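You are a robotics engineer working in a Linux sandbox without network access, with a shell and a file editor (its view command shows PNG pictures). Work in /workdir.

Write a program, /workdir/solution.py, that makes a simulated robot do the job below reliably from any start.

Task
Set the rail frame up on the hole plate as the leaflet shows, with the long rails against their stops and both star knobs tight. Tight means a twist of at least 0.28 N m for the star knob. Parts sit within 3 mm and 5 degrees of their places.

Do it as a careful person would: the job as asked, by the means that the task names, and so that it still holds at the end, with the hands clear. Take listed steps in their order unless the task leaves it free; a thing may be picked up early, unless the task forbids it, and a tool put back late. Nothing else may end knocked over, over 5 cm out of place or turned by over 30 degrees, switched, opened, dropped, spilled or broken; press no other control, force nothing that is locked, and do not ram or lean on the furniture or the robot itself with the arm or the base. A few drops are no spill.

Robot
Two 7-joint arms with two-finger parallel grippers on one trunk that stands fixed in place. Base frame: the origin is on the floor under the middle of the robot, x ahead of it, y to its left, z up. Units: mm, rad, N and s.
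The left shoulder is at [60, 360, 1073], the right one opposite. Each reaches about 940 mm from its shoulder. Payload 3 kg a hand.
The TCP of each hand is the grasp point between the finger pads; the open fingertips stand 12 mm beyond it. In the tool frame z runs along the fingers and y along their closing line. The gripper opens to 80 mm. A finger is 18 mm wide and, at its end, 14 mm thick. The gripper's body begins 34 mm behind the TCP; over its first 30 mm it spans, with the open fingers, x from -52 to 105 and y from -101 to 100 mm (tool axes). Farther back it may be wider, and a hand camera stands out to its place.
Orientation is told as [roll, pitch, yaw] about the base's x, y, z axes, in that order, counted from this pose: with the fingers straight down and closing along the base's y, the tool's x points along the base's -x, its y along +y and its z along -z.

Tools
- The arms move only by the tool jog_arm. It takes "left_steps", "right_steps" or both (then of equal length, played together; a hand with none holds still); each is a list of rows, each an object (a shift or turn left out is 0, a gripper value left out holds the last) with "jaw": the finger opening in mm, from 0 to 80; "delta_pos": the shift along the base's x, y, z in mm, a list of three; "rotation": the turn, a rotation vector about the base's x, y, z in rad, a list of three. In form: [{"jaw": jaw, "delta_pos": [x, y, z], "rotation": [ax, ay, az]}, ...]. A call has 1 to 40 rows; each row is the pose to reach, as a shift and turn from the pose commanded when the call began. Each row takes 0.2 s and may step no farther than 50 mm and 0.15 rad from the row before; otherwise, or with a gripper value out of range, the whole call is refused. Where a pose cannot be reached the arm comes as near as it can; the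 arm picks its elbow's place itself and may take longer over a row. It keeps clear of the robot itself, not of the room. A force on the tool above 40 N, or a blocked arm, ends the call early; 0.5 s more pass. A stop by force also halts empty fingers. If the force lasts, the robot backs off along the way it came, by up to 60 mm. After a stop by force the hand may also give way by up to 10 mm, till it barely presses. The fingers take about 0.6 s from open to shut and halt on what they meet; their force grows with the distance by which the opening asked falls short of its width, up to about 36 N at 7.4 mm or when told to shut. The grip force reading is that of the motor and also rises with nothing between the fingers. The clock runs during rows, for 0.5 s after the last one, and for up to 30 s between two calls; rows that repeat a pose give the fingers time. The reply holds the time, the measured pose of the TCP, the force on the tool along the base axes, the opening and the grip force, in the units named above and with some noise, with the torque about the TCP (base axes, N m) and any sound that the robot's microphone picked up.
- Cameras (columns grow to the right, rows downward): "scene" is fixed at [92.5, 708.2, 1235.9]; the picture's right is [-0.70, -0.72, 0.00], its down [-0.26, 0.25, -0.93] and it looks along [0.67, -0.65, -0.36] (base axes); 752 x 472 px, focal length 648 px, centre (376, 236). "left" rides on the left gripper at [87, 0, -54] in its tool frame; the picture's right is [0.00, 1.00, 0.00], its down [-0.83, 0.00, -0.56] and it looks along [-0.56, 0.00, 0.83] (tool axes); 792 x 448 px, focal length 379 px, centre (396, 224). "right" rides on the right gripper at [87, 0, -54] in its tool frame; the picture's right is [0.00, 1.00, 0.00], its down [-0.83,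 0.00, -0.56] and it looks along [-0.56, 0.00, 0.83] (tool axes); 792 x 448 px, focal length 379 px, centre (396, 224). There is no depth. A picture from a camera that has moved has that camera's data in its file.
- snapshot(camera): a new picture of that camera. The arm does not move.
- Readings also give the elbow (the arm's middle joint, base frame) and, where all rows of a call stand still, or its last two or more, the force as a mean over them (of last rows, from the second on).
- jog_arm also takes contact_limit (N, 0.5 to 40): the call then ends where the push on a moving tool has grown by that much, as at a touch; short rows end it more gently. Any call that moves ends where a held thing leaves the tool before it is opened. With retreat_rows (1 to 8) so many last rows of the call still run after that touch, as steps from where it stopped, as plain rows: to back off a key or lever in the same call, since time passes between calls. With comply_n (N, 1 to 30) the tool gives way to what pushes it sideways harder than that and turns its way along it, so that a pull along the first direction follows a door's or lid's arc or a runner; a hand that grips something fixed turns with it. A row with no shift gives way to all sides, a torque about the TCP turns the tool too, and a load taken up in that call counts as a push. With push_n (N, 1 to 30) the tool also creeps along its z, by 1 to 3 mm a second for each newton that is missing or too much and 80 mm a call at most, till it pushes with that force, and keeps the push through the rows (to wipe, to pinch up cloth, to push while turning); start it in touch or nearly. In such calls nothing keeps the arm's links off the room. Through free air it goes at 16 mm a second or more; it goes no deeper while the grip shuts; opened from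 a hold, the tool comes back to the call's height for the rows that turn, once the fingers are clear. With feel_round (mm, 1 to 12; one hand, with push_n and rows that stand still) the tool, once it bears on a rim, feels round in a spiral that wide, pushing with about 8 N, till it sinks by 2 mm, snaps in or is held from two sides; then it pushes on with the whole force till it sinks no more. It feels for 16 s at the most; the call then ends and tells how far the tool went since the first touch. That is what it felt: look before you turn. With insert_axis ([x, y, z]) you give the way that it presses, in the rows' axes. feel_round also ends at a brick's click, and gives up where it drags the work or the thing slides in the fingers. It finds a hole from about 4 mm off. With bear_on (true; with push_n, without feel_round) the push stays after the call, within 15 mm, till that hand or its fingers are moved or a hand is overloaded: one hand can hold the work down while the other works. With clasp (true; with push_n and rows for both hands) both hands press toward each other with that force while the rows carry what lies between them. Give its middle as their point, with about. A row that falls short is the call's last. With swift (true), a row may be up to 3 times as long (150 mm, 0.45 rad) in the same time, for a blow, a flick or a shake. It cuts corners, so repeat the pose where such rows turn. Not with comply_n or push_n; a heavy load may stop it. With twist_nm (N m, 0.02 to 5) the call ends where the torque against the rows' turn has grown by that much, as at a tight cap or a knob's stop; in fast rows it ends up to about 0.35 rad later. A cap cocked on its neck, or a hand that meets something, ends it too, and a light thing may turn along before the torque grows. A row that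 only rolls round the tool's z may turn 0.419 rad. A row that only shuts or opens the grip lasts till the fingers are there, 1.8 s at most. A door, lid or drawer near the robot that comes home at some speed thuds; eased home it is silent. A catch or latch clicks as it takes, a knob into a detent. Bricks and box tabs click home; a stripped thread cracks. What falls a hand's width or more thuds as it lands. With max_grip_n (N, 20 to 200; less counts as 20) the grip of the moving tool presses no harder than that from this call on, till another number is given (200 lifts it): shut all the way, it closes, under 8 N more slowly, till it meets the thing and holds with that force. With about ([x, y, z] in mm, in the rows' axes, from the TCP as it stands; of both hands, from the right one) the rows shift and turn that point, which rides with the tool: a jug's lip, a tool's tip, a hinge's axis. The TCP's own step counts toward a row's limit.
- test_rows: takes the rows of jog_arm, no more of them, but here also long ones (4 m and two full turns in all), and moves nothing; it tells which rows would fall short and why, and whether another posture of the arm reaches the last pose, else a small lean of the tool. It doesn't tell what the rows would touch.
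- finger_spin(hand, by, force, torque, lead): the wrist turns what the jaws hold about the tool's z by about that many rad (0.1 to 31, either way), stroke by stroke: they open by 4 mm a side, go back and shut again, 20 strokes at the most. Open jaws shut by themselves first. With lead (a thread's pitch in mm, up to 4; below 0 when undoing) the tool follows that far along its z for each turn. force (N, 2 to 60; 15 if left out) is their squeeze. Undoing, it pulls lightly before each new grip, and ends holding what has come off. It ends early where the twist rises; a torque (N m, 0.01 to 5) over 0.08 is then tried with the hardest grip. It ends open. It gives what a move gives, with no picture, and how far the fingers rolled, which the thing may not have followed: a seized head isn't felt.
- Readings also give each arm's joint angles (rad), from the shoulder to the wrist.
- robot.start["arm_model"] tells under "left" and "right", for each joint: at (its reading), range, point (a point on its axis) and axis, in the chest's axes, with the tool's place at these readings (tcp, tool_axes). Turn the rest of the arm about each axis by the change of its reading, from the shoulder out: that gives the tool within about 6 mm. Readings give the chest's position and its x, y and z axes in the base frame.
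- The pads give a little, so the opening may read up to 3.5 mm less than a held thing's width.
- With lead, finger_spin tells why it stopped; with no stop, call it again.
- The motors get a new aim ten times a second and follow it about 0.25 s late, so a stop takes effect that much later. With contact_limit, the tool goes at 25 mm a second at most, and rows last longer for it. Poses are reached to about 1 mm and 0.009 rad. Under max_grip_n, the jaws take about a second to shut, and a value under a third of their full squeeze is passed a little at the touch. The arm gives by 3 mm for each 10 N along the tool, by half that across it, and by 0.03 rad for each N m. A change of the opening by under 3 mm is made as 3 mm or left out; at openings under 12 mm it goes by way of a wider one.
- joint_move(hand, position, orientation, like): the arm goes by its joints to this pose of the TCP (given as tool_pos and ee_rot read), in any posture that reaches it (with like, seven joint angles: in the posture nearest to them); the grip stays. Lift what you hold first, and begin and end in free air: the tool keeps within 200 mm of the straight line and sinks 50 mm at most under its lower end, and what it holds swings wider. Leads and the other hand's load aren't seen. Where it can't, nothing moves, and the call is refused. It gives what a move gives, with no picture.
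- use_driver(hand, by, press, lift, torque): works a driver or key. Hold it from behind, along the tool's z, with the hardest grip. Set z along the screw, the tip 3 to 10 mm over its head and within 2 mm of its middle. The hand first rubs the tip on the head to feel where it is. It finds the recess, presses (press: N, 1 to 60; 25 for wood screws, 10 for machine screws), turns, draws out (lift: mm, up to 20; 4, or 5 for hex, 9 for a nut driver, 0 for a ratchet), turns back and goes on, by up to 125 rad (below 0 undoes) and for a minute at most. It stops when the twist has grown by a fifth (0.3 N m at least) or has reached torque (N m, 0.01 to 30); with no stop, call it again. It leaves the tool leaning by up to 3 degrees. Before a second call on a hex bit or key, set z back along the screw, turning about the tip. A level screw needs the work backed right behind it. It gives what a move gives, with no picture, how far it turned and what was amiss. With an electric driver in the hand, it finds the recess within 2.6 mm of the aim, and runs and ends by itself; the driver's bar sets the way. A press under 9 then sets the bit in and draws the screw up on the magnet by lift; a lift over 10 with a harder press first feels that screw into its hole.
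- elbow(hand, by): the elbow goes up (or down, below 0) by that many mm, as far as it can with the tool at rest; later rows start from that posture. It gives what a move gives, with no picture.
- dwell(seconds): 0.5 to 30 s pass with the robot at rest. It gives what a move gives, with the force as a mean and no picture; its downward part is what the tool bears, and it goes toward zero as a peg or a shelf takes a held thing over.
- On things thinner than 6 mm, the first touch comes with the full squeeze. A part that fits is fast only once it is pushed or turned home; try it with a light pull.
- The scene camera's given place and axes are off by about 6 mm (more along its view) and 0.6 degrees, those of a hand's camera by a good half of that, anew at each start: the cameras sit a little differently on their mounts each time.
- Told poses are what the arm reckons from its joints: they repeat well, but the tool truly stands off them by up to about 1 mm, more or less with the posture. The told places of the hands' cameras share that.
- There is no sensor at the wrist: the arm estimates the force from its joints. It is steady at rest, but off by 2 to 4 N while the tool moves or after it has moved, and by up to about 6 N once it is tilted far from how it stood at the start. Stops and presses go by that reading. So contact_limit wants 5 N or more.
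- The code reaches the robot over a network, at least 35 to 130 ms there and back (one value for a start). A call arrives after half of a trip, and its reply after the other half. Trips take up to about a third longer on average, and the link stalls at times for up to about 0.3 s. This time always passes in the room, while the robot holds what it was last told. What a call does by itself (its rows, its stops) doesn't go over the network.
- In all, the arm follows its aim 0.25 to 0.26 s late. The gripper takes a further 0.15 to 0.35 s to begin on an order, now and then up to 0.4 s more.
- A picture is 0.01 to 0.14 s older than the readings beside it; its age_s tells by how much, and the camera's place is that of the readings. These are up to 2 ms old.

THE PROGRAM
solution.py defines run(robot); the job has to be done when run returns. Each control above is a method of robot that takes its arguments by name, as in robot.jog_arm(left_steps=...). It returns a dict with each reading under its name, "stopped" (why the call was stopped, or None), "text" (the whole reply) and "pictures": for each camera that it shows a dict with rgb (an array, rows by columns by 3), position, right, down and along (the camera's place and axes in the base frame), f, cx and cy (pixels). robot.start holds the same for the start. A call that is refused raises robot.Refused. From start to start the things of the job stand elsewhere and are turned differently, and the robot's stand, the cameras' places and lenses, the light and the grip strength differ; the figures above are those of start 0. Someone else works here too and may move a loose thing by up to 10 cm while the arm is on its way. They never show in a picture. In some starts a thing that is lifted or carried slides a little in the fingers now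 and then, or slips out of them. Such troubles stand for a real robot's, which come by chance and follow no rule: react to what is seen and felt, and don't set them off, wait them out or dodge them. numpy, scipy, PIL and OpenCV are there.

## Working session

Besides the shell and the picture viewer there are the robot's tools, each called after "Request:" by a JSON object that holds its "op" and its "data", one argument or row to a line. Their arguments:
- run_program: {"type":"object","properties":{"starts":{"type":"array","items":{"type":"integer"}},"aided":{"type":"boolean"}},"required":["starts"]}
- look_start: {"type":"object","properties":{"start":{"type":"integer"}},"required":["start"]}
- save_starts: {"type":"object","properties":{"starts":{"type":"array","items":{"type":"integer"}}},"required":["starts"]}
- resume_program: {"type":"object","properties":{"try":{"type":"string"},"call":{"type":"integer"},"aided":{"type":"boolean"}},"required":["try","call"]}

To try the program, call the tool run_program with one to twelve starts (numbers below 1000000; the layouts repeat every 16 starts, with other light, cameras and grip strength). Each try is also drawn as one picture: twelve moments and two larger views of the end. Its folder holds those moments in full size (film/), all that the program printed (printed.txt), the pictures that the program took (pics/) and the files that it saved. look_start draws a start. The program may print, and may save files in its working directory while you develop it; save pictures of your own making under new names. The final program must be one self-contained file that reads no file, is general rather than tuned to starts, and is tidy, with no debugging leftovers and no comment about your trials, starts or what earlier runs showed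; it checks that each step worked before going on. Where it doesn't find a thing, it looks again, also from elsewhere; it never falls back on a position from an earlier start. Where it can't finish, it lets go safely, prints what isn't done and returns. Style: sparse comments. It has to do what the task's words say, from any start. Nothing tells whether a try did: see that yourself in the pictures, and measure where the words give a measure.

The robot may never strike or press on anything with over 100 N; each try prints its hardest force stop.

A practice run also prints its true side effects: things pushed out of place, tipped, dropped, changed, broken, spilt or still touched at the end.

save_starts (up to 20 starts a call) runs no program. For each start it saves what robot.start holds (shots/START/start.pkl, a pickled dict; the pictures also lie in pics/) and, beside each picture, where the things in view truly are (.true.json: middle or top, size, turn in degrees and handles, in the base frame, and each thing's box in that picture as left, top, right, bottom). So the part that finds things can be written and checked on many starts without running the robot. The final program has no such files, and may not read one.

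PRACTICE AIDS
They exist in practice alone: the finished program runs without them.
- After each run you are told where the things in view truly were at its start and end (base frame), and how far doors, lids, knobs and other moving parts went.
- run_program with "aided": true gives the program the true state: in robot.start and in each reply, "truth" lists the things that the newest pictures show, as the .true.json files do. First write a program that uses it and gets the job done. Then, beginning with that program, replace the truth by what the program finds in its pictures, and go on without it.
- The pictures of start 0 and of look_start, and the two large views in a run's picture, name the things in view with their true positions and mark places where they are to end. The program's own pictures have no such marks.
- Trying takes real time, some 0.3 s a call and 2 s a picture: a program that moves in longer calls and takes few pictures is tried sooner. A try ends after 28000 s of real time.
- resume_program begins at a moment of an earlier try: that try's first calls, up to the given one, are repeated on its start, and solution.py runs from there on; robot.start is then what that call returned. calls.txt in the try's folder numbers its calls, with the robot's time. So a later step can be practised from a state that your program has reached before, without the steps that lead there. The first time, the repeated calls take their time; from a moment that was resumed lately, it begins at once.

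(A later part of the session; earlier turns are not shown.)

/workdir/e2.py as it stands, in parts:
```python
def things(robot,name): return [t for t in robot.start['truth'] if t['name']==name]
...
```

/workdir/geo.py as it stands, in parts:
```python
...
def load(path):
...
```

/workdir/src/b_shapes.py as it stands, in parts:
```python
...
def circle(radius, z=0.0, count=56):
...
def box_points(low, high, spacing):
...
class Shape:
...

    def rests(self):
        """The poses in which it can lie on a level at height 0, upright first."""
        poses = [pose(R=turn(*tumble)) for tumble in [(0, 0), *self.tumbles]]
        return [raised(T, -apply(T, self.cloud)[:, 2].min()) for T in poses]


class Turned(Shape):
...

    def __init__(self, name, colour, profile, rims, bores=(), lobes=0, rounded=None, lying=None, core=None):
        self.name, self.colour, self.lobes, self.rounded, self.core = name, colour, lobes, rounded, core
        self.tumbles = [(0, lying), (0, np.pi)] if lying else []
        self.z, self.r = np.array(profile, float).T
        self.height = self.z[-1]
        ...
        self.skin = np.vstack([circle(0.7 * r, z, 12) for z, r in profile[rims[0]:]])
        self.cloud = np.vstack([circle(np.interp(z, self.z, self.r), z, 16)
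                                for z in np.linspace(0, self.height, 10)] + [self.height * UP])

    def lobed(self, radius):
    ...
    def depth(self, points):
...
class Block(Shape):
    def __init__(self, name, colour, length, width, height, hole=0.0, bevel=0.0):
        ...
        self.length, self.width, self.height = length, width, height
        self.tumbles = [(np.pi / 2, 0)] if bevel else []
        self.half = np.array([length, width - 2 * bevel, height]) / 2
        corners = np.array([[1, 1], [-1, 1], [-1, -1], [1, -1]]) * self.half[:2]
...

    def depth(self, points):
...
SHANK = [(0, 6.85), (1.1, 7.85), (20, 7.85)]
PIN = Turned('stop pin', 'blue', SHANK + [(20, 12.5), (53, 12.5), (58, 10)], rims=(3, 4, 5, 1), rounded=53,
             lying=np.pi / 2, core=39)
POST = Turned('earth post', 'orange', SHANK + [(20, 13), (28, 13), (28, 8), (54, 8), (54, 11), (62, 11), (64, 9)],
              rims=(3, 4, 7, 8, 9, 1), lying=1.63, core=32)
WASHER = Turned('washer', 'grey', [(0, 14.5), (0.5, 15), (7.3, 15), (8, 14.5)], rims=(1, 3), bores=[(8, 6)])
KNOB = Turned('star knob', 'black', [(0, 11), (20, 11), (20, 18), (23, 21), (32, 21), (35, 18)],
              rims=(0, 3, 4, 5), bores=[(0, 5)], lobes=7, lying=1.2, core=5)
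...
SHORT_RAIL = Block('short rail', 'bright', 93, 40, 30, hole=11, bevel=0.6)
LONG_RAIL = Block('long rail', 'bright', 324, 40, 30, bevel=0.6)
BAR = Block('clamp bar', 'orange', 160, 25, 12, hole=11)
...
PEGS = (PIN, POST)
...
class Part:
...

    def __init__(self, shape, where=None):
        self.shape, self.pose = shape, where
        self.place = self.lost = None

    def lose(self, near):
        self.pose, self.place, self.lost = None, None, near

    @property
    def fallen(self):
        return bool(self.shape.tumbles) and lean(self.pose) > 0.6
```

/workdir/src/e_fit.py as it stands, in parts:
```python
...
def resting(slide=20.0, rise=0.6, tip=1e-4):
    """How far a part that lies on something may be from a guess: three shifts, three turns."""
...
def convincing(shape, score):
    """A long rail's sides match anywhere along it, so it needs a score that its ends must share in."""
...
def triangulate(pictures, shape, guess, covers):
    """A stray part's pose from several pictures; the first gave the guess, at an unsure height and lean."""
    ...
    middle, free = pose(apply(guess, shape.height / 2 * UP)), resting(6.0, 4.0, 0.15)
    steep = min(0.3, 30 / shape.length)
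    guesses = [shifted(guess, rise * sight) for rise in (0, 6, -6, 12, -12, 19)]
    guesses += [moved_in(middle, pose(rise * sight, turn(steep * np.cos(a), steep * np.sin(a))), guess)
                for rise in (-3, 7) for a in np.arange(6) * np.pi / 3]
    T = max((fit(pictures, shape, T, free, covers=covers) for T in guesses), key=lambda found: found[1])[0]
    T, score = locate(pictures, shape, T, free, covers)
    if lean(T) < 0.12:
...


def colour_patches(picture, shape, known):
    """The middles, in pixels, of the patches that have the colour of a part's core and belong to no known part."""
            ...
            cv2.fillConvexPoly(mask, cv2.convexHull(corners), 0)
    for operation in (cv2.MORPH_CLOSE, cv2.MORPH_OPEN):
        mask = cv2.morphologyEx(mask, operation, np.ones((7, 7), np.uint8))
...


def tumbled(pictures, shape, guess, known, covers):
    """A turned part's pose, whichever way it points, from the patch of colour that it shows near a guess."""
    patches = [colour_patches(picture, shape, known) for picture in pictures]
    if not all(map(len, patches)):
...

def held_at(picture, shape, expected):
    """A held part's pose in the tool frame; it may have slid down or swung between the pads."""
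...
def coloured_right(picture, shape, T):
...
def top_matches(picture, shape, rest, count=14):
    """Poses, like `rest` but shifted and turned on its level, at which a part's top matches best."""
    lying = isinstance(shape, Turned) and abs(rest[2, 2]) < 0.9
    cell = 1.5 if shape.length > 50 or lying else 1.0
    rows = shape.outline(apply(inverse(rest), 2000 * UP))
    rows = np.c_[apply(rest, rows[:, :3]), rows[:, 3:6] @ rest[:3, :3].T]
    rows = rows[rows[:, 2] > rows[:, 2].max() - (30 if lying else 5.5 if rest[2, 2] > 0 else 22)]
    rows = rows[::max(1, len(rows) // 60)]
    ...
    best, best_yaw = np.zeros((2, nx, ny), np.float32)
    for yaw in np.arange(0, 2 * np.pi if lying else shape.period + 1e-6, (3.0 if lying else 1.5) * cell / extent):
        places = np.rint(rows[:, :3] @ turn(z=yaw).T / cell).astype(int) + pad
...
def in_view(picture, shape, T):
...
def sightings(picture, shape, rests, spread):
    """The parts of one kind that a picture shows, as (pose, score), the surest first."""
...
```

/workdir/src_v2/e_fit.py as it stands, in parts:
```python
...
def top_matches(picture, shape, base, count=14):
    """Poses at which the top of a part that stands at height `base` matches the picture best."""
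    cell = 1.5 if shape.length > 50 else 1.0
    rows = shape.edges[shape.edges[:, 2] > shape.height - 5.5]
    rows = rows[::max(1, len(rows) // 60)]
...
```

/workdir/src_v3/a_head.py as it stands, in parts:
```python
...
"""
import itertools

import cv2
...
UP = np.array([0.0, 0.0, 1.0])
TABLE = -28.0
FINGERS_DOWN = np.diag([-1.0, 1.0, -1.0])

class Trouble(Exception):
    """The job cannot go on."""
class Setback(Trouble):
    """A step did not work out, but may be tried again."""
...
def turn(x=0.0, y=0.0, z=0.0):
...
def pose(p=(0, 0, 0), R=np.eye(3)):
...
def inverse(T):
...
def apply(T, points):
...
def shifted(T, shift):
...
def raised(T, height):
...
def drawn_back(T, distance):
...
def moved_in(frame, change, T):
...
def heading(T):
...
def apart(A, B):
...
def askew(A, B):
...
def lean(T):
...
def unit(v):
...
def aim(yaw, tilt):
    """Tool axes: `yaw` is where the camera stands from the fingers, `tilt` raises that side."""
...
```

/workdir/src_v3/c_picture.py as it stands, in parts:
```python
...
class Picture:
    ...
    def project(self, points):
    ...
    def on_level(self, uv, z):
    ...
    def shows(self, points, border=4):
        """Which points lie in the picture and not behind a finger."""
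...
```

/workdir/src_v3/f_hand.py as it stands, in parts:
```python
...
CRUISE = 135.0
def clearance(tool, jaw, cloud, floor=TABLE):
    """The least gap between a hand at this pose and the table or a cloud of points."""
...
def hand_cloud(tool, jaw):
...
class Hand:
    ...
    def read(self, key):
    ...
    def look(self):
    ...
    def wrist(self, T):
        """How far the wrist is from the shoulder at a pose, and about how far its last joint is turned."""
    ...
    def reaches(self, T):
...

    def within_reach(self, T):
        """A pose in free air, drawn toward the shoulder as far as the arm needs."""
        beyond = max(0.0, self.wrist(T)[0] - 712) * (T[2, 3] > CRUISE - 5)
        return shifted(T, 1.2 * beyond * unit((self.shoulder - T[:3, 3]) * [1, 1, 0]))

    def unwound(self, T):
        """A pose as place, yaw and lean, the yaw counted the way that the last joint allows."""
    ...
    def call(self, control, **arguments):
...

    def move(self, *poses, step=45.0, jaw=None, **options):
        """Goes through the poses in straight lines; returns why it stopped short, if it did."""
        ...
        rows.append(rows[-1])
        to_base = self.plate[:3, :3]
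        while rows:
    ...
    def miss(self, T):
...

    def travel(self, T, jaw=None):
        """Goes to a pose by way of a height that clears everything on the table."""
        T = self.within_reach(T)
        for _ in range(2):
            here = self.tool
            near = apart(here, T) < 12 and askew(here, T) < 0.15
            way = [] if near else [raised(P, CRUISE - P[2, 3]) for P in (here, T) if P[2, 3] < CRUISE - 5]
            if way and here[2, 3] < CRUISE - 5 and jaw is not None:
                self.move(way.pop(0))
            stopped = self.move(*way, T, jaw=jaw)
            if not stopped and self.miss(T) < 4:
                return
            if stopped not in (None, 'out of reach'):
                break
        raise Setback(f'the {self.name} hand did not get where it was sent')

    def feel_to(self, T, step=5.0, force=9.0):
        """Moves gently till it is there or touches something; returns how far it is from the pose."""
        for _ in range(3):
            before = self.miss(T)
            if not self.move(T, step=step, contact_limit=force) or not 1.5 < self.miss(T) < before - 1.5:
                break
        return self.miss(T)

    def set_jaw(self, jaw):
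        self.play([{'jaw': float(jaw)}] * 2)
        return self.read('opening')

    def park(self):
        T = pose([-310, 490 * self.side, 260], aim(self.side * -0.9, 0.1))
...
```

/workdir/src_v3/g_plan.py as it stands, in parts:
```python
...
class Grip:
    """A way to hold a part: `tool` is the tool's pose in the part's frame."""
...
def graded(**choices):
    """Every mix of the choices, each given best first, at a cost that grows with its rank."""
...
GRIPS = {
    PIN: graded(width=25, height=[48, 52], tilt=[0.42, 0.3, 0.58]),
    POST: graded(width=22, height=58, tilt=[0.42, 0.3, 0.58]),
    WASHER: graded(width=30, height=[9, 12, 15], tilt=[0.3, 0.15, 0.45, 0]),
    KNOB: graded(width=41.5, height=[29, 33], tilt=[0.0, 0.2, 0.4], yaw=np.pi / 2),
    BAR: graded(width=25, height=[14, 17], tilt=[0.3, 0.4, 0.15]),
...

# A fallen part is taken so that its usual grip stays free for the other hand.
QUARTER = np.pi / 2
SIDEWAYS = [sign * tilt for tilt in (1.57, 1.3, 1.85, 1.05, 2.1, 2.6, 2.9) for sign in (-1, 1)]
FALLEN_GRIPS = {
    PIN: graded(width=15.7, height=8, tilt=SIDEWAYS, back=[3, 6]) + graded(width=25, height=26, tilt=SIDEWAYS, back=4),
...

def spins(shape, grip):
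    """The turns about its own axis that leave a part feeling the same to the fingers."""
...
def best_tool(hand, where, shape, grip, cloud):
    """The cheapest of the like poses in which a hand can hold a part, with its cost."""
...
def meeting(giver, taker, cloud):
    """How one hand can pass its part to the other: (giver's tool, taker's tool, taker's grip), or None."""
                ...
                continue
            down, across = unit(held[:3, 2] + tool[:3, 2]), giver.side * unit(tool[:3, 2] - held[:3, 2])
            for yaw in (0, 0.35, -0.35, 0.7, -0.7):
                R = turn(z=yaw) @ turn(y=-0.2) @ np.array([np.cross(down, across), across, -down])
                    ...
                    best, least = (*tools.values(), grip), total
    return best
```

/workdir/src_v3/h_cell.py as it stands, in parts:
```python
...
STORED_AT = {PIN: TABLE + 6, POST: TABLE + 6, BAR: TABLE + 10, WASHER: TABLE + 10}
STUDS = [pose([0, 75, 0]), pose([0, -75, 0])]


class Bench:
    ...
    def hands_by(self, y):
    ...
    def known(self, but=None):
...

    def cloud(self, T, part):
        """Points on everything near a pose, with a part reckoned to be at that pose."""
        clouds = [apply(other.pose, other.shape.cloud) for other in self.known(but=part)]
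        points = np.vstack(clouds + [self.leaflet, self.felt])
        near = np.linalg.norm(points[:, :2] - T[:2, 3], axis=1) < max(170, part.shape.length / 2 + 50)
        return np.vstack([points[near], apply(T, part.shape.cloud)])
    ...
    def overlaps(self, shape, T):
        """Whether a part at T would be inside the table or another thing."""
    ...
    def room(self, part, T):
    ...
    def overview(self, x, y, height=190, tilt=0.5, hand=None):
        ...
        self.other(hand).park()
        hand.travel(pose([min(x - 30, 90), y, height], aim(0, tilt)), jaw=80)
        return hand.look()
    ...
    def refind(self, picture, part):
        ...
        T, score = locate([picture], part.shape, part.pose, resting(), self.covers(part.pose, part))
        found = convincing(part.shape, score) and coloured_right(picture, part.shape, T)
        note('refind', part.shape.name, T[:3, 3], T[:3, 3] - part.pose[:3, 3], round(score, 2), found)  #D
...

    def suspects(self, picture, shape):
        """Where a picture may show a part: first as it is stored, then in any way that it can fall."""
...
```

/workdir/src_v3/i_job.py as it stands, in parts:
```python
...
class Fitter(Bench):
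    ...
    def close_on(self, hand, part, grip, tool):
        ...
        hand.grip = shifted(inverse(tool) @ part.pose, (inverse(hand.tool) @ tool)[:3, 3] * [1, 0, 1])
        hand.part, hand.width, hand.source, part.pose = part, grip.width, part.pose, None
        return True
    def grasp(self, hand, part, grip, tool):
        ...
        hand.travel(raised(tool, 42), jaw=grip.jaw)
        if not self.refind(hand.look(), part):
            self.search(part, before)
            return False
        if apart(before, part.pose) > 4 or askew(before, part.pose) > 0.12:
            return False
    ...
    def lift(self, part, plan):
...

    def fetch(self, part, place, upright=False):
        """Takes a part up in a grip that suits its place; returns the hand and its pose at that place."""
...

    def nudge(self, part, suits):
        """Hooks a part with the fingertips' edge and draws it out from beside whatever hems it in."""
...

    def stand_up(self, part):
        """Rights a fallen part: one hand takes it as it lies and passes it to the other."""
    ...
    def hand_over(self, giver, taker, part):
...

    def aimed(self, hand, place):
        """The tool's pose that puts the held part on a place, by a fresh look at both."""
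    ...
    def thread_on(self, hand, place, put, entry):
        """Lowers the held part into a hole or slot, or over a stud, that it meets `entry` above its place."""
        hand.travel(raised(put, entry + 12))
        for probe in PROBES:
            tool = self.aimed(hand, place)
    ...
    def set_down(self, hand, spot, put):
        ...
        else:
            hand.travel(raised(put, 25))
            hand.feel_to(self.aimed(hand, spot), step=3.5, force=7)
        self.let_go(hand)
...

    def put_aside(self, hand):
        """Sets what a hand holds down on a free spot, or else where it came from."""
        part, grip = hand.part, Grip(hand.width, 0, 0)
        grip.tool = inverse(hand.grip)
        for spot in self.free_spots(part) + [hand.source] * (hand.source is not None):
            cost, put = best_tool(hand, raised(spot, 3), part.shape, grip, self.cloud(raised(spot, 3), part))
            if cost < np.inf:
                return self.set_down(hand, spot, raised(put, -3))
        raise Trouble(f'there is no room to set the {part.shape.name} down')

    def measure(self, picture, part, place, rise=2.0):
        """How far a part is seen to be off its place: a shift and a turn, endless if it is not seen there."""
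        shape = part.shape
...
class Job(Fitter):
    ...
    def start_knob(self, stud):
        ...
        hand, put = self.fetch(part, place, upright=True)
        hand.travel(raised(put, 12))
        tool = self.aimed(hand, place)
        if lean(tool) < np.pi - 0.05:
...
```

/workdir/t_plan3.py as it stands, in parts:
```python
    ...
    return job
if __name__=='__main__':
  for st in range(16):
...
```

View /workdir/tmp/s.png

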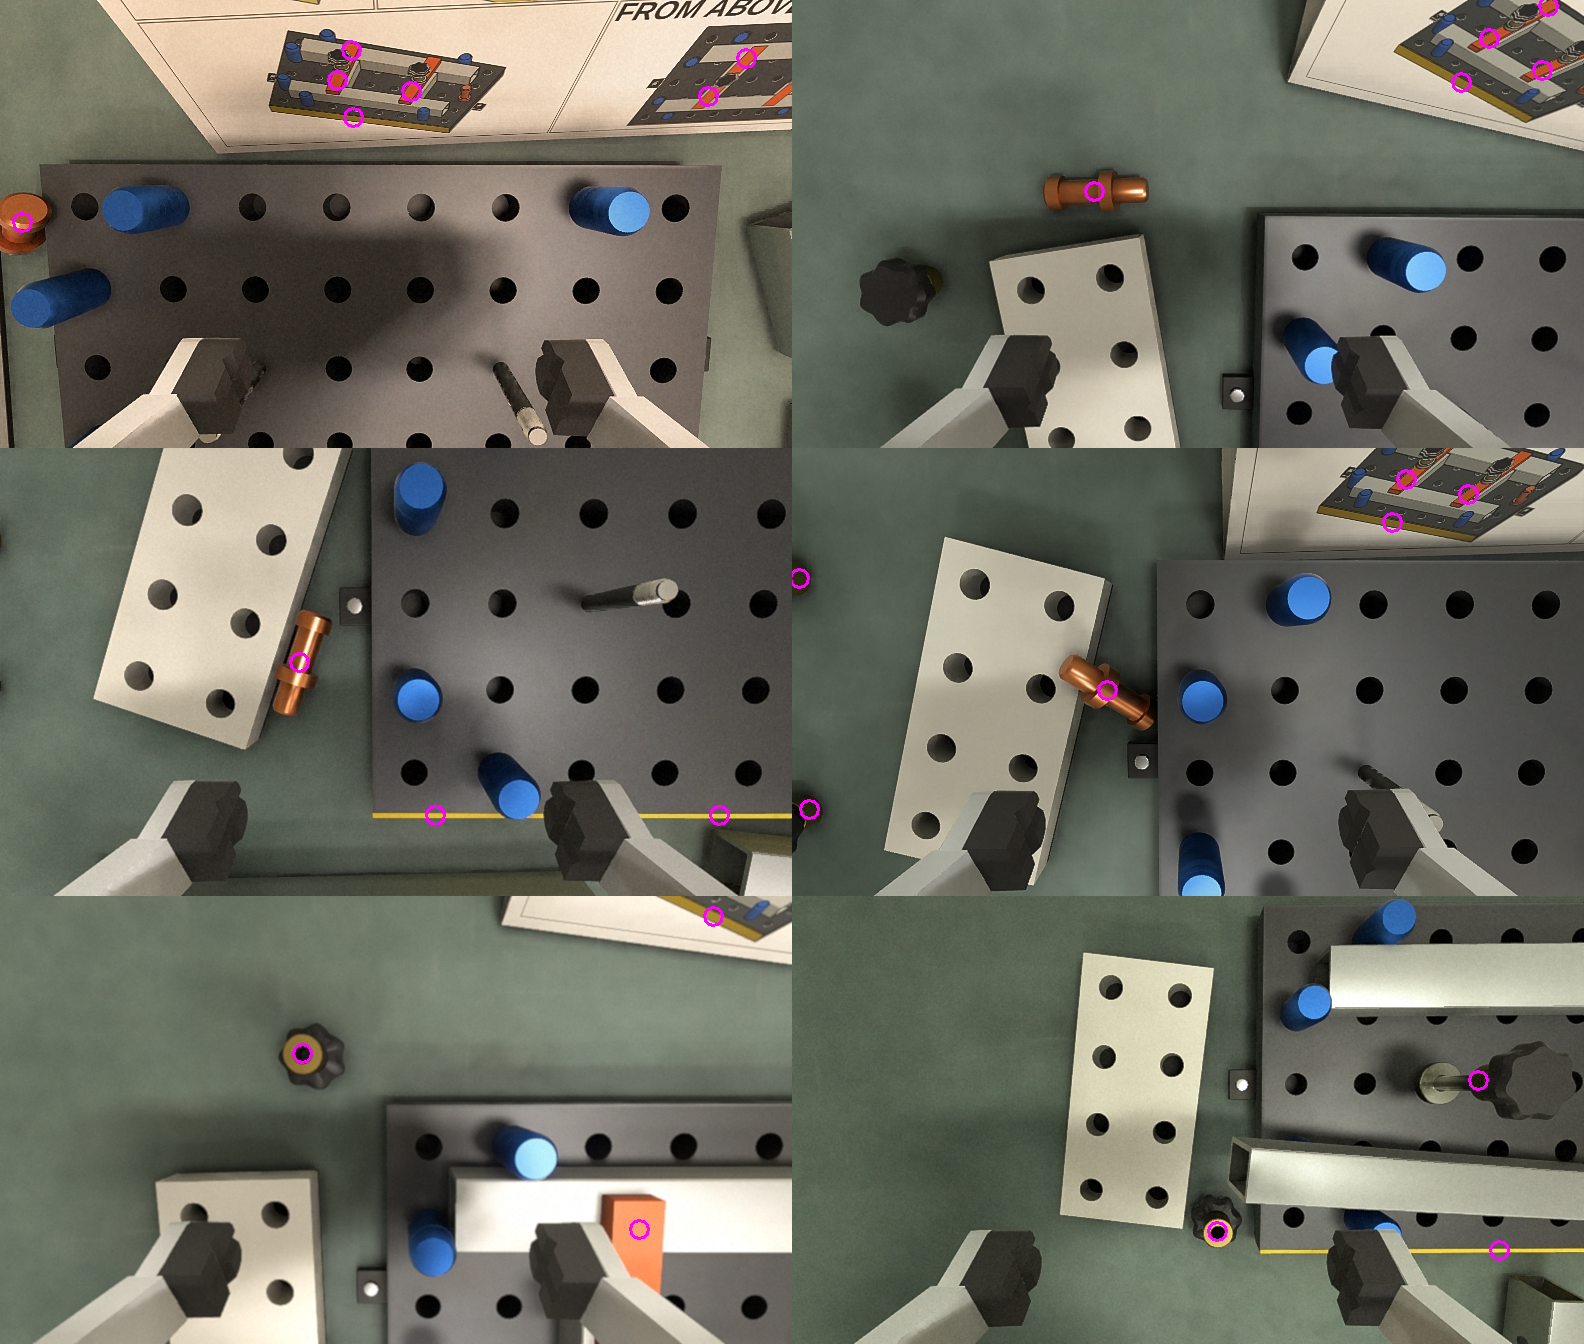

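```bash
cd /workdir && cat > edit.py <<'E'
def sub(f,a,b):
    f='/workdir/src/'+f
    s=open(f).read(); assert s.count(a)==1,(f,s.count(a),a); open(f,'w').write(s.replace(a,b))
def between(f,a,b,new):
    f='/workdir/src/'+f
    s=open(f).read(); assert s.count(a)==1,(f,a); i=s.index(a); j=s.index(b,i+1) if b else len(s); open(f,'w').write(s[:i]+new+s[j:])
E
python - <<'E'
from edit import *
f='b_shapes.py'
sub(f,'''    def rests(self):
        """The poses in which it can lie on a level at height 0, upright first."""
        poses = [pose(R=turn(*tumble)) for tumble in [(0, 0), *self.tumbles]]
        return [raised(T, -apply(T, self.cloud)[:, 2].min()) for T in poses]
''','''    def on_side(self):
        """The pose in which it lies fallen over on a level at height 0."""
        T = pose(R=turn(*self.tumble))
        return raised(T, -apply(T, self.cloud)[:, 2].min())
''')
sub(f,"rounded=None, lying=None, core=None):","rounded=None, lying=QUARTER, core=None):")
sub(f,"        self.tumbles = [(0, lying), (0, np.pi)] if lying else []\n","        self.tumble = (0, lying)\n")
sub(f,"        self.tumbles = [(np.pi / 2, 0)] if bevel else []\n","        self.tumble = (QUARTER, 0)\n")
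sub(f,"""        self.cloud = np.vstack([circle(np.interp(z, self.z, self.r), z, 16)
                                for z in np.linspace(0, self.height, 10)] + [self.height * UP])
""","""        between = [(z, np.interp(z, self.z, self.r)) for z in np.arange(7, self.height - 3, 7)]
        self.cloud = np.vstack([circle(r, z, 16) for z, r in profile + between] + [self.height * UP])
""")
sub(f,"""rounded=53,
             lying=np.pi / 2, core=39)""","""rounded=53,
             core=39)""")
sub(f,"""        self.place = self.lost = None
""","""        self.place = self.lost = None
        self.confirmed = False
""")
sub(f,"        return bool(self.shape.tumbles) and lean(self.pose) > 0.6","        return lean(self.pose) > 0.6")
sub('a_head.py',"TABLE = -28.0\n","QUARTER = np.pi / 2\nTABLE = -28.0\n")

f='e_fit.py'
between(f,'def colour_patches','    for operation in','''def colour_patches(picture, shape, others):
    """The middles, in pixels, of the patches that have the colour of a part's core, outside the other things."""
    warmth = picture.tone[..., 1] - picture.tone[..., 2]
    mask = ((warmth < -0.5 if shape is PIN else warmth > 0.6) * picture.unhidden).astype(np.uint8)
    for cloud in others:
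        corners = np.rint(picture.project(cloud[picture.shows(cloud, border=-60)])).astype(np.int32)
        if len(corners):
            cv2.fillConvexPoly(mask, cv2.convexHull(corners), 0)
''')
sub(f,"def tumbled(pictures, shape, guess, known, covers):","def tumbled(pictures, shape, guess, others, covers):")
sub(f,"colour_patches(picture, shape, known) for","colour_patches(picture, shape, others) for")
sub(f,'''    lying = isinstance(shape, Turned) and abs(rest[2, 2]) < 0.9
    cell = 1.5 if shape.length > 50 or lying else 1.0
''','''    cell = 1.5 if shape.length > 50 else 1.0
''')
sub(f,"(30 if lying else 5.5 if rest[2, 2] > 0 else 22)","5.5")
sub(f,"np.arange(0, 2 * np.pi if lying else shape.period + 1e-6, (3.0 if lying else 1.5) * cell / extent)","np.arange(0, shape.period + 1e-6, 1.5 * cell / extent)")
sub(f,"""    steep = min(0.3, 30 / shape.length)
""","""    steep = min(0.3, 30 / shape.length)
""")
sub(f,"""                for rise in (-3, 7) for a in np.arange(6) * np.pi / 3]
""","""                for rise in (-3, 7) for a in np.arange(6) * np.pi / 3]
    guesses += [moved_in(middle @ pose(R=guess[:3, :3]), pose(R=turn(x=roll)), guess) for roll in (-0.4, 0.4, -0.75, 0.75)]
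""")

f='f_hand.py'
between(f,'    def within_reach','    def unwound','''    def within_reach(self, T):
        """A pose in free air, drawn toward the shoulder as far as the arm needs."""
        beyond = max(0.0, self.wrist(T)[0] - 712)
        return shifted(T, 1.2 * beyond * unit((self.shoulder - T[:3, 3]) * [1, 1, 0]))

''')
between(f,'    def move(self','        to_base =','''    def between(self, A, B, step):
        """Poses on the straight way from A to B, a row apart, with a gentle start and end."""
        a, b = self.unwound(A), self.unwound(B)
        way, angle = np.linalg.norm(b[:3] - a[:3]), abs(b[3] - a[3]) + np.linalg.norm(b[4:] - a[4:])
        count = int(max(way / step, angle / 0.125, (way + 140 * angle) / 45)) + 1
        shares = np.r_[0.5, np.arange(1.5, count), count] if count > 2 and step > 10 else np.arange(1, count + 1)
        stations = a + np.outer(shares / count, b - a)
        return [pose(x[:3], turn(z=x[3]) @ turn(x[4], x[5]) @ FINGERS_DOWN) for x in stations]

    def move(self, *poses, step=45.0, jaw=None, **options):
        """Goes through the poses in straight lines; returns why it stopped short, if it did."""
        start = self.tool
        rows = [T for A, B in zip((start, *poses), poses) for T in self.between(A, B, step)]
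        rows = [self.within_reach(T) if T[2, 3] > CRUISE - 5 else T for T in rows + rows[-1:]]
''')
between(f,'    def travel(self','    def feel_to','''    def travel(self, T, jaw=None):
        """Goes to a pose by way of a height that clears everything on the table."""
        T = self.within_reach(T) if T[2, 3] > CRUISE - 5 else T
        for attempt in range(4):
            if attempt == 2:
                self.unwind()
            here = self.tool
            near = apart(here, T) < 12 and askew(here, T) < 0.15
            way = [] if near else [raised(P, CRUISE - P[2, 3]) for P in (here, T) if P[2, 3] < CRUISE - 5]
            if way and here[2, 3] < CRUISE - 5 and jaw is not None:
                self.move(way.pop(0))
            stopped = self.move(*way, T, jaw=jaw)
            if not stopped and self.miss(T) < 4:
                return
            if stopped not in (None, 'out of reach'):
                break
        raise Setback(f'the {self.name} hand did not get where it was sent')

    def unwind(self):
        """Brings an arm whose joints have run to their ends back into the posture in which it began."""
        here = self.tool
        self.move(raised(here, max(0, CRUISE - here[2, 3])), pose([-230, here[1, 3], 260], here[:3, :3]))
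        if self.tool[2, 3] > CRUISE - 5:
            position, orientation, like = (self.robot.start[f'{self.name}_{key}']
                                           for key in ('tool_pos', 'ee_rot', 'joint angles'))
            with contextlib.suppress(self.robot.Refused):
                self.call('joint_move', hand=self.name, position=position, orientation=orientation, like=like)

''')
sub('a_head.py',"import itertools\n","import contextlib\nimport itertools\n")

f='g_plan.py'
between(f,'# A fallen part is taken','def spins','''ANY_TILT = [sign * tilt for tilt in (1.57, 1.3, 1.85, 1.05, 2.1, 0.8, 2.35, 0.55, 2.6, 0.25, 2.9) for sign in (-1, 1)]
ON_SIDE = [QUARTER, -QUARTER]


def clear_of(shape, grips):
    return [grip for grip in grips if clearance(grip.tool, grip.width + 1, shape.cloud, -np.inf) > 0]


def across(shape, *sections):
    """Grips from all sides across a turned part, at sections given as (width, height)."""
    return clear_of(shape, [grip for width, height in sections
                            for grip in graded(width=width, height=height, tilt=ANY_TILT, back=[3, 7])])


def by_ends(shape):
    return graded(width=shape.height, height=shape.height / 2, tilt=0, roll=ON_SIDE, back=[4, 7])


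# A fallen part is taken so that its usual grip stays free for the other hand.
FALLEN_GRIPS = {
    PIN: across(PIN, (15.7, 8), (25, 26)),
    POST: across(POST, (15.7, 8), (26, 24)),
    KNOB: across(KNOB, (22, 6), (22, 3)),
    WASHER: [],
    BAR: graded(width=12, height=6, tilt=[0.2, 0.4], along=[50, -60], roll=ON_SIDE, back=5),
    SHORT_RAIL: graded(width=30, height=15, tilt=[0.2, 0.4], along=38, roll=ON_SIDE, back=8),
    LONG_RAIL: graded(width=30, height=15, tilt=[0.2, 0.4], along=[55, -75], roll=ON_SIDE, back=8),
}

# Further grips, good enough to move a part from an awkward spot to a better one.
MAKESHIFT_GRIPS = {
    PIN: across(PIN, (25, 40), (25, 52)) + by_ends(PIN),
    POST: across(POST, (16, 41), (22, 58)) + by_ends(POST),
    KNOB: across(KNOB, (41.5, 28)) + by_ends(KNOB),
    WASHER: graded(width=30, height=[13, 16.5], tilt=[0.3, 0.45, 0.6, 0, -0.2], roll=[0, 0.12, -0.12]),
    BAR: graded(width=25, height=[15, 18], tilt=[0.3, 0.5, 0.65, 0], along=[-25, -45, -65, 30, 60]),
    SHORT_RAIL: graded(width=40, height=[30, 34], tilt=[0.6, 0.75, 0], along=[-25, -36, 0, 30], roll=[0, 0.15, -0.15])
    + graded(width=30, height=15, tilt=[0.3, 0.55, 0], along=[0, -28], roll=ON_SIDE, back=12),
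    LONG_RAIL: graded(width=40, height=31, tilt=[0.3, 0], along=[0, 35, -35], roll=[0, 0.15, -0.15])
    + graded(width=30, height=15, tilt=[0.3, 0], along=[0, 30, -30], roll=ON_SIDE, back=12),
}


''')
between(f,'            for yaw in (0, 0.35','    return best','''            for yaw, z in itertools.product((0, 0.35, -0.35, 0.7, -0.7), (95, 125, 175)):
                T = pose([-70, 0, z], turn(z=yaw) @ turn(y=-0.2) @ np.array([np.cross(down, aside), aside, -down]))
                tools = {giver: T @ held, taker: T @ tool}
                total = cost + abs(yaw) + z / 50 + sum(0.3 * (hand.wrist(P)[1] - 0.85) ** 2 for hand, P in tools.items())
                if total < least and all(hand.reaches(P) and clearance(P, 60, cloud) > 15 for hand, P in tools.items()):
                    best, least = (*tools.values(), grip), total
''')
sub(f,"down, across = unit","down, aside = unit")

f='h_cell.py'
sub(f,"STUDS = [pose([0, 75, 0]), pose([0, -75, 0])]\n","STUDS = [pose([0, 75, 0]), pose([0, -75, 0])]\nYELLOW_EDGE = box_points([-128, -200, TABLE], [-122, 200, 0], 10)\n")
sub(f,'''    def cloud(self, T, part):
        """Points on everything near a pose, with a part reckoned to be at that pose."""
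        clouds = [apply(other.pose, other.shape.cloud) for other in self.known(but=part)]
        points = np.vstack(clouds + [self.leaflet, self.felt])
''','''    def obstacles(self, part):
        clouds = [apply(other.pose, other.shape.cloud) for other in self.known(but=part)]
        return np.vstack(clouds + [self.leaflet, self.felt])

    def cloud(self, T, part):
        """Points on everything near a pose, with a part reckoned to be at that pose."""
        points = self.obstacles(part)
''')
sub(f,"pose([min(x - 30, 90), y, height], aim(0, tilt))","pose([np.clip(x - 30, -230, 90), y, height], aim(0, tilt))")
sub(f,"found = convincing(part.shape, score) and coloured_right(picture, part.shape, T)","found = convincing(part.shape, score) and (score > 0.55 or coloured_right(picture, part.shape, T))")
between(f,'    def suspects',None,'''    def coloured_like(self, shape):
        """Points on the known things whose colour could be taken for that of a part's core."""
        kinds = (PIN,) if shape is PIN else (POST, KNOB, BAR)
        clouds = [apply(part.pose, part.shape.cloud) for part in self.known() if part.shape in kinds]
        return clouds + [self.leaflet, YELLOW_EDGE]

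    def matches(self, picture, shape, rests, spread, least):
        for T, score in sightings(picture, shape, rests, spread):
            middle = apply(T, shape.height / 2 * UP)
            sight = middle + np.linspace(-0.5, 0.5, 80)[:, None] * (picture.eye - middle)
            twin = any(part.shape is shape and shape.depth(apply(inverse(part.pose), sight)).max() > 0
                       for part in self.known())
            if score > least and not twin and not self.overlaps(shape, raised(T, 4)):
                yield T

    def suspects(self, picture, shape, near):
        """Where a picture may show a part: as it is stored, then by its colour, then on any level."""
        stored = [pose(STORED_AT.get(shape, TABLE) * UP)]
        yield from self.matches(picture, shape, stored, resting(), 0.55)
        if shape.core:
            cores = picture.on_level(colour_patches(picture, shape, self.coloured_like(shape)), 0.0)
            yield from sorted((pose(core - shape.core * UP) for core in cores), key=lambda T: apart(T, near))
        rests = [np.eye(4), shape.on_side()] if isinstance(shape, Block) else [np.eye(4)]
        stray = [raised(rest, level) for rest in rests for level in (TABLE + 2, 0, 30)]
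        yield from self.matches(picture, shape, stored + stray, resting(20.0, 5.0, 0.1), 0.33)

    def examine(self, picture, part, guess):
        """A suspect's pose and score, with pictures from two more sides."""
        shape, (x, y, _) = part.shape, apply(guess, part.shape.height / 2 * UP)
        hand, covers = self.hands_by(y)[0], self.covers(guess, part)
        pictures = [picture] + [self.overview(x, y + aside, CRUISE, hand=hand) for aside in (-60, 60)]
        finds = [triangulate(pictures, shape, guess, covers)]
        if shape.core:
            finds.append(tumbled(pictures, shape, guess, self.coloured_like(shape), covers))
        T, score = max(finds, key=lambda found: found[1])
        note('examine', shape.name, guess[:3, 3], '->', T[:3, 3], 'axis', T[:3, 2], [round(f[1], 2) for f in finds], [bool(coloured_right(p, shape, T)) for p in pictures], self.overlaps(shape, T))  #D
        [overlay(p, shape, T, 'examine') for p in pictures]  #D
        coloured = sum(coloured_right(picture, shape, T) for picture in pictures) > 1
        return T, score * (convincing(shape, score) and coloured and not self.overlaps(shape, T))

    def review(self, picture, but):
        """Brings the places of the other loose things up to date."""
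        for other in self.parts:
            if other.pose is not None and other.place is None and in_view(picture, other.shape, other.pose) > 0.95:
                if not self.refind(picture, other):
                    other.pose = None
        self.spot(picture, but)

    def search(self, part, near):
        """Looks for a part, first round the place where it was, then all over the table.

        A weak match is taken only after more and more views have shown nothing better.
        """
        part.lose(near)
        places = itertools.product((70, -50, -170), (-470, -310, -150, 0, 150, 310, 470))
        places = [near[:2, 3], *sorted(places, key=lambda xy: np.linalg.norm(xy - near[:2, 3]))]
        tried, best, merit = [], None, 0.0
        for count, (x, y) in enumerate(places):
            wanted = (0.42 if part.shape in PEGS else 0.55 if isinstance(part.shape, Turned) else 0.65) - 0.015 * count
            picture = self.overview(x, y)
            self.review(picture, part.shape)
            fresh = (T for T in self.suspects(picture, part.shape, near) if T[0, 3] > -270
                     and sum(apart(T, before) < 12 for before in tried) < 2)
            for guess in itertools.islice(fresh, 3):
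                tried.append(guess)
                best, merit = max((best, merit), self.examine(picture, part, guess), key=lambda found: found[1])
                if merit > wanted:
                    break
            if merit > wanted:
                part.pose, part.lost = best, None
                return self.spot(picture)
        raise Trouble(f'the {part.shape.name} was not found')


''')

f='i_job.py'
sub(f,'''        if not self.refind(hand.look(), part):
            self.search(part, before)
            return False
        if apart(before''','''        # The fingers may hide much of a part; one that other views have just shown unmoved is trusted.
        confirmed, part.confirmed = part.confirmed, False
        if not self.refind(hand.look(), part) and not confirmed:
            self.search(part, before)
            part.confirmed = apart(before, part.pose) < 3
            return False
        if apart(before''')
sub(f,"hand.part, hand.width, hand.source, part.pose = part, grip.width, part.pose, None","hand.part, hand.width, hand.source, part.pose = part, grip.width, (part.pose, tool), None")
between(f,'    def fetch(self','    def nudge','''    def carry(self, hand, T):
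        """Takes the held part to a pose, no higher than it takes to clear what lies on the way."""
        def cells(points):
            return tuple(np.clip(points[:, :2] / 5 + 150, 0, 299).astype(int).T)

        if sum(part.pose is None for part in self.parts) == 1:
            points, ground = self.obstacles(hand.part), np.zeros((300, 300))
            np.maximum.at(ground, cells(points), points[:, 2])
            ground = cv2.dilate(ground, np.ones((9, 9), np.uint8))
            body = np.vstack([apply(hand.grip, hand.part.shape.cloud), hand_cloud(np.eye(4), hand.width)])
            way = [hand.tool] + [hand.within_reach(P) for P in hand.between(hand.tool, T, 22)]
            bodies = (apply(raised(P, -P[2, 3]), body) for P in way)
            needed = np.minimum([(ground[cells(points)] + 12 - points[:, 2]).max() for points in bodies], CRUISE)
            needed[[0, -1]] = np.maximum(needed[[0, -1]], [hand.tool[2, 3], T[2, 3]])
            rows = np.arange(len(way))
            heights = (needed - 12 * np.maximum(np.abs(rows[:, None] - rows) - 1, 0)).max(1)
            way = [raised(P, z - P[2, 3]) for P, z in zip(way, heights)]
            if hand.move(way[0], *way, way[-1], T) not in (None, 'out of reach'):
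                raise Setback(f'the {hand.part.shape.name} met something on its way')
        if hand.miss(T) > 4:
            hand.travel(T)

    def held_over(self, hand, place):
        """The tool's pose that puts the held part on a place in the grip that it has, or None."""
        grip, above = Grip(hand.width, 0, 0), raised(place, 3)
        grip.tool = inverse(hand.grip)
        cost, put = best_tool(hand, above, hand.part.shape, grip, self.cloud(above, hand.part))
        return raised(put, -3) if cost < np.inf else None

    def fetch(self, part, place, upright=False):
        """Takes a part up in a grip that suits its place; returns the hand and its pose at that place."""
        shape = part.shape
        usual = [grip for grip in GRIPS[shape] if grip.square and (not upright or grip.tool[2, 2] < -0.999)]

        def plan_from(T):
            fallen = lean(T) > 0.6
            return self.plan(part, T, place, usual) or fallen and self.plan(part, T, T, FALLEN_GRIPS[shape])

        for _ in range(10):
            plan = plan_from(part.pose)
            if not plan:
                self.relay(part, plan_from) or self.nudge(part, plan_from)
            elif self.lift(part, plan):
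                hand, grip, _, put = plan
                if grip not in usual:
                    hand = self.hand_over(hand, part)
                    put = self.held_over(hand, place)
                if put is not None and (not upright or put[2, 2] < -0.999):
                    return hand, put
                self.put_aside(hand)
        raise Setback(f'the {shape.name} could not be taken')

    def free_spots(self, part, fallen=False):
        """Places where a part may be set down for a while, upright or on its side."""
        shape = part.shape
        if shape in PEGS and not fallen:
            spots = [pose([x, y, -20]) for x in (-100, -50) for y in (-25, 25)]
        else:
            levels = [(-182, y, TABLE) for y in (-10, -70, 50, -130, 110, -190, 170)]
            levels += [(-70, 0, 0), (60, 0, 0)] * (shape.length < 100)
            yaws = [QUARTER, -QUARTER] + [0, np.pi] * (shape.length < 100)
            rest = shape.on_side() if fallen else np.eye(4)
            rest = shifted(rest, -apply(rest, shape.height / 2 * UP) * [1, 1, 0])
            spots = [pose(level, turn(z=yaw)) @ rest for level in levels for yaw in yaws[::1 if fallen else 2]]
        return [T for T in spots if self.room(part, T) > 5]

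    def relay(self, part, suits):
        """Moves a part in any grip to a spot that suits the next one; false if there is no way to one."""
        shape, here = part.shape, self.cloud(part.pose, part)
        grips = [grip for grip in GRIPS[shape] + FALLEN_GRIPS[shape] + MAKESHIFT_GRIPS[shape]
                 if any(best_tool(hand, part.pose, shape, grip, here)[0] < np.inf for hand in (self.left, self.right))]
        for spot in self.free_spots(part) + self.free_spots(part, fallen=True) * (lean(part.pose) > 0.6):
            plan = apart(spot, part.pose) > 5 and self.plan(part, part.pose, spot, grips)
            if plan and suits(spot):
                if self.lift(part, plan):
                    self.set_down(plan[0], spot, plan[3])
                return True
        return False

''')
between(f,'    def stand_up(self','    def aimed','''    def hand_over(self, giver, part):
        """Rights a part that was taken as it lay, by passing it to the other hand; returns that hand."""
        taker = self.other(giver)
        giver.grip = held_at(giver.look(), part.shape, giver.grip)
        plan = meeting(giver, taker, self.cloud(pose([-70, 0, TABLE]), part))
        if plan is None:
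            raise Setback(f'the {part.shape.name} cannot be passed from hand to hand')
        given, tool, grip = plan
        note('meeting', given[:3, 3], given[:3, 2], tool[:3, 3], tool[:3, 2], giver.wrist(given), taker.wrist(tool))  #D
        self.carry(giver, given)
        tool = giver.tool @ inverse(given) @ tool
        taker.travel(drawn_back(tool, 130), jaw=grip.jaw)
        taker.move(drawn_back(tool, 30), step=25)
        where = giver.tool @ giver.grip
        overlay(taker.look(), part.shape, where, 'meet')  #D
        part.pose = where
        passed = taker.feel_to(tool) < 2.5 and self.close_on(taker, part, grip, tool)
        empty, part.pose, taker.source = giver if passed else taker, None, None
        empty.part = None
        empty.set_jaw(empty.read('opening') + 11 * passed)
        empty.move(drawn_back(empty.tool, 30), step=8)
        empty.move(drawn_back(empty.tool, 100))
        empty.park()
        if not passed:
            raise Setback(f'the other hand did not get hold of the {part.shape.name}')
        return taker

''')
sub(f,"        hand.travel(raised(put, entry + 12))\n","        self.carry(hand, raised(put, entry + 12))\n")
sub(f,"            hand.travel(raised(put, 25))\n","            self.carry(hand, raised(put, 25))\n")
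sub(f,"        hand.travel(raised(put, 12))\n","        self.carry(hand, raised(put, 12))\n")
between(f,'    def put_aside','    def measure','''    def put_aside(self, hand):
        """Sets what a hand holds down on a free spot, or else where it came from."""
        part = hand.part
        for spot in self.free_spots(part) + self.free_spots(part, fallen=True):
            put = self.held_over(hand, spot)
            if put is not None:
                return self.set_down(hand, spot, put)
        if hand.source is None:
            raise Trouble(f'there is no room to set the {part.shape.name} down')
        self.set_down(hand, *hand.source)

''')
between('b_shapes.py','\n    @property\n    def fallen',None,'\n\n')
E
./build.sh && grep -n 'fallen\b' src/*.py | head -20
```

```text
src/b_shapes.py:31:    `core` is the height of the middle of a strong colour that it shows however it has fallen.
src/b_shapes.py:50:        """The pose in which it lies fallen over on a level at height 0."""
src/g_plan.py:47:# A fallen part is taken so that its usual grip stays free for the other hand.
src/i_job.py:102:            fallen = lean(T) > 0.6
src/i_job.py:103:            return self.plan(part, T, place, usual) or fallen and self.plan(part, T, T, FALLEN_GRIPS[shape])
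src/i_job.py:119:    def free_spots(self, part, fallen=False):
src/i_job.py:122:        if shape in PEGS and not fallen:
src/i_job.py:128:            rest = shape.on_side() if fallen else np.eye(4)
src/i_job.py:130:            spots = [pose(level, turn(z=yaw)) @ rest for level in levels for yaw in yaws[::1 if fallen else 2]]
src/i_job.py:138:        for spot in self.free_spots(part) + self.free_spots(part, fallen=True) * (lean(part.pose) > 0.6):
src/i_job.py:236:        for spot in self.free_spots(part) + self.free_spots(part, fallen=True):
```

```bash
cd /workdir && cat > t_mc.py <<'E'
from t_plan3 import *
import copy
LEAF={}
for f in sorted(glob.glob('runs/01[39]_*/state_00.pkl')): LEAF[int(f[14:17])%16]=pickle.load(open(f,'rb'))['leaflet']
TODO=[(PIN,pose([*xy,-20]),0) for xy in PIN_HOLES]+[(POST,pose([0,-175,-20]),0)]+[(SHORT_RAIL,s,0) for s in STUDS]+[(LONG_RAIL,rail_at(75.9,8,0.067),1),(LONG_RAIL,rail_at(-68.1,147.5),0)]+[(BAR,raised(s,30),0) for s in STUDS]+[(WASHER,raised(s,42),0) for s in STUDS]+[(KNOB,raised(s,63),0) for s in STUDS]
def staged(st,k):
    job=mk(st);job.leaflet=LEAF[st]
    for i,(shape,place,axis) in enumerate(TODO):
        c=[p for p in job.parts if p.shape is shape and p.place is None]
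        if not c:
            if i==k: return None
            continue
        part=min(c,key=lambda p:p.pose[axis,3])
        if i==k: return job,part,place
        part.pose=part.place=rail_at(67.5,162.5) if axis else raised(place,-13) if shape is KNOB else place
def ground(job,part):
    g=np.full((700,700),TABLE,np.float32)
    for o in job.known(but=part):
        c=apply(o.pose,o.shape.cloud)
        m=np.zeros((700,700),np.uint8);cv2.fillConvexPoly(m,cv2.convexHull((c[:,1::-1]/2+350).astype(np.int32)),1)
        g=np.where(m>0,np.maximum(g,c[:,2].max()),g)
    return g
def drop(job,part,place,rng,g,fallen):
    shape=part.shape
    for _ in range(3000):
        s=rng.random()**3
        xy=part.pose[:2,3]*(1-s)+s*place[:2,3]+rng.normal(size=2)*32
        rest=(shape.on_side() if rng.random()<0.5 or shape is not KNOB else pose(R=turn(y=np.pi))) if fallen else np.eye(4)
        pitch=rng.uniform(-.9,.9) if rng.random()<0.8 else 0
        T=pose([*xy,0],turn(z=rng.uniform(0,6.28) if isinstance(shape,Turned) else heading(part.pose)+rng.normal()*0.25)@turn(y=pitch))@pose(R=rest[:3,:3])@pose(-shape.height/2*UP)
        c=apply(T,shape.cloud);gap=c[:,2]-g[tuple(np.clip(c[:,:2]/2+350,0,699).astype(int).T)]
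        T=raised(T,-gap.min());touch=c[gap<gap.min()+(1.2 if pitch else 2.0)]
        if c[:,0].min()<-240 or c[:,2].mean()-gap.min()>(30 if shape is not WASHER else 50): continue
        if np.min(np.linalg.norm(job.leaflet[::28,None,:2]-c[:,:2],axis=2))<7 or (c[:,0].max()>job.leaflet[::28,0].mean() and abs(xy[1])<230): continue
        hull=cv2.convexHull(touch[:,:2].astype(np.float32))
        if cv2.pointPolygonTest(hull,(float(xy[0]),float(xy[1])),True)>(-3 if isinstance(shape,Turned) else 1) and (pitch==0 or abs(pitch)>0.2): return T
class Done(Exception): pass
def attempt(job,part,place):
    log=[]
    def lift(part,plan):
        hand,grip,take,put=plan
        log.append(grip); hand.part,hand.grip,hand.width=part,inverse(take)@part.pose,grip.width; return True
    def set_down(hand,spot,put): hand.part.pose=spot; hand.part=None; log.append('relay')
    def hand_over(giver,part):
        m=meeting(giver,job.other(giver),job.cloud(pose([-70,0,TABLE]),part))
        raise Done('over%d'%m[0][2,3] if m else 'NOMEET')
    def grab(T,jaw=None): raise Done('nudge')
    job.lift,job.set_down,job.hand_over=lift,set_down,hand_over
    for h in (job.left,job.right): h.park=lambda:0; h.travel=grab
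    try: job.fetch(part,place,upright=part.shape is KNOB); r='direct'
    except Done as e: r=str(e)
    except Setback as e: r='NONE'
    return ('relay+' if 'relay' in log else '')+r
if __name__=='__main__':
    from collections import Counter
    kind,n,fallen=sys.argv[1],int(sys.argv[2]),int(sys.argv[3]);rng=np.random.default_rng(1);C=Counter();t0=time.time();bad=[]
    ks=[i for i,t in enumerate(TODO) if t[0].name.startswith(kind)]
    while sum(C.values())<n:
        st=int(rng.choice(list(LEAF)));k=int(rng.choice(ks));S=staged(st,k)
        if not S: continue
        job,part,place=S;T=drop(job,part,place,rng,ground(job,part),fallen)
        if T is None: continue
        part.pose=T;r=attempt(job,part,place);C[re.sub(r'\d','',r)]+=1
        if 'NO' in r or 'nudge' in r: print(st,k,r,apply(T,part.shape.height/2*UP).round(),T[:3,2].round(2),flush=True);bad.append((st,k,T))
    print(kind,fallen,dict(C),round(time.time()-t0));pickle.dump(bad,open('tmp/bad_%s%d.pkl'%(kind,fallen),'wb'))
E
export OMP_NUM_THREADS=1; (timeout 560 python t_mc.py earth 60 1 > tmp/a.txt 2>&1 &  timeout 560 python t_mc.py star 50 1 > tmp/b.txt 2>&1; wait); cat tmp/a.txt tmp/b.txt
```

```text
Traceback (most recent call last):
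  File "/workdir/t_mc.py", line 63, in <module>
    part.pose=T;r=attempt(job,part,place);C[re.sub(r'\d','',r)]+=1
                  ~~~~~~~^^^^^^^^^^^^^^^^
  File "/workdir/t_mc.py", line 50, in attempt
    try: job.fetch(part,place,upright=part.shape is KNOB); r='direct'
         ~~~~~~~~~^^^^^^^^^^^^^^^^^^^^^^^^^^^^^^^^^^^^^^^
  File "/workdir/src/i_job.py", line 108, in fetch
    self.relay(part, plan_from) or self.nudge(part, plan_from)
    ~~~~~~~~~~^^^^^^^^^^^^^^^^^
  File "/workdir/src/i_job.py", line 138, in relay
    for spot in self.free_spots(part) + self.free_spots(part, fallen=True) * (lean(part.pose) > 0.6):
                                        ~~~~~~~~~~~~~~~^^^^^^^^^^^^^^^^^^^
  File "/workdir/src/i_job.py", line 126, in free_spots
    levels += [(-70, 0, 0), (60, 0, 0)] * (shape.length < 100)
              ~~~~~~~~~~~~~~~~~~~~~~~~~~^~~~~~~~~~~~~~~~~~~~~~
TypeError: can't multiply sequence by non-int of type 'numpy.bool'
Traceback (most recent call last):
  File "/workdir/t_mc.py", line 63, in <module>
    part.pose=T;r=attempt(job,part,place);C[re.sub(r'\d','',r)]+=1
                  ~~~~~~~^^^^^^^^^^^^^^^^
  File "/workdir/t_mc.py", line 50, in attempt
    try: job.fetch(part,place,upright=part.shape is KNOB); r='direct'
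         ~~~~~~~~~^^^^^^^^^^^^^^^^^^^^^^^^^^^^^^^^^^^^^^^
  File "/workdir/src/i_job.py", line 108, in fetch
    self.relay(part, plan_from) or self.nudge(part, plan_from)
    ~~~~~~~~~~^^^^^^^^^^^^^^^^^
  File "/workdir/src/i_job.py", line 138, in relay
    for spot in self.free_spots(part) + self.free_spots(part, fallen=True) * (lean(part.pose) > 0.6):
                ~~~~~~~~~~~~~~~^^^^^^
  File "/workdir/src/i_job.py", line 126, in free_spots
    levels += [(-70, 0, 0), (60, 0, 0)] * (shape.length < 100)
              ~~~~~~~~~~~~~~~~~~~~~~~~~~^~~~~~~~~~~~~~~~~~~~~~
TypeError: can't multiply sequence by non-int of type 'numpy.bool'
```

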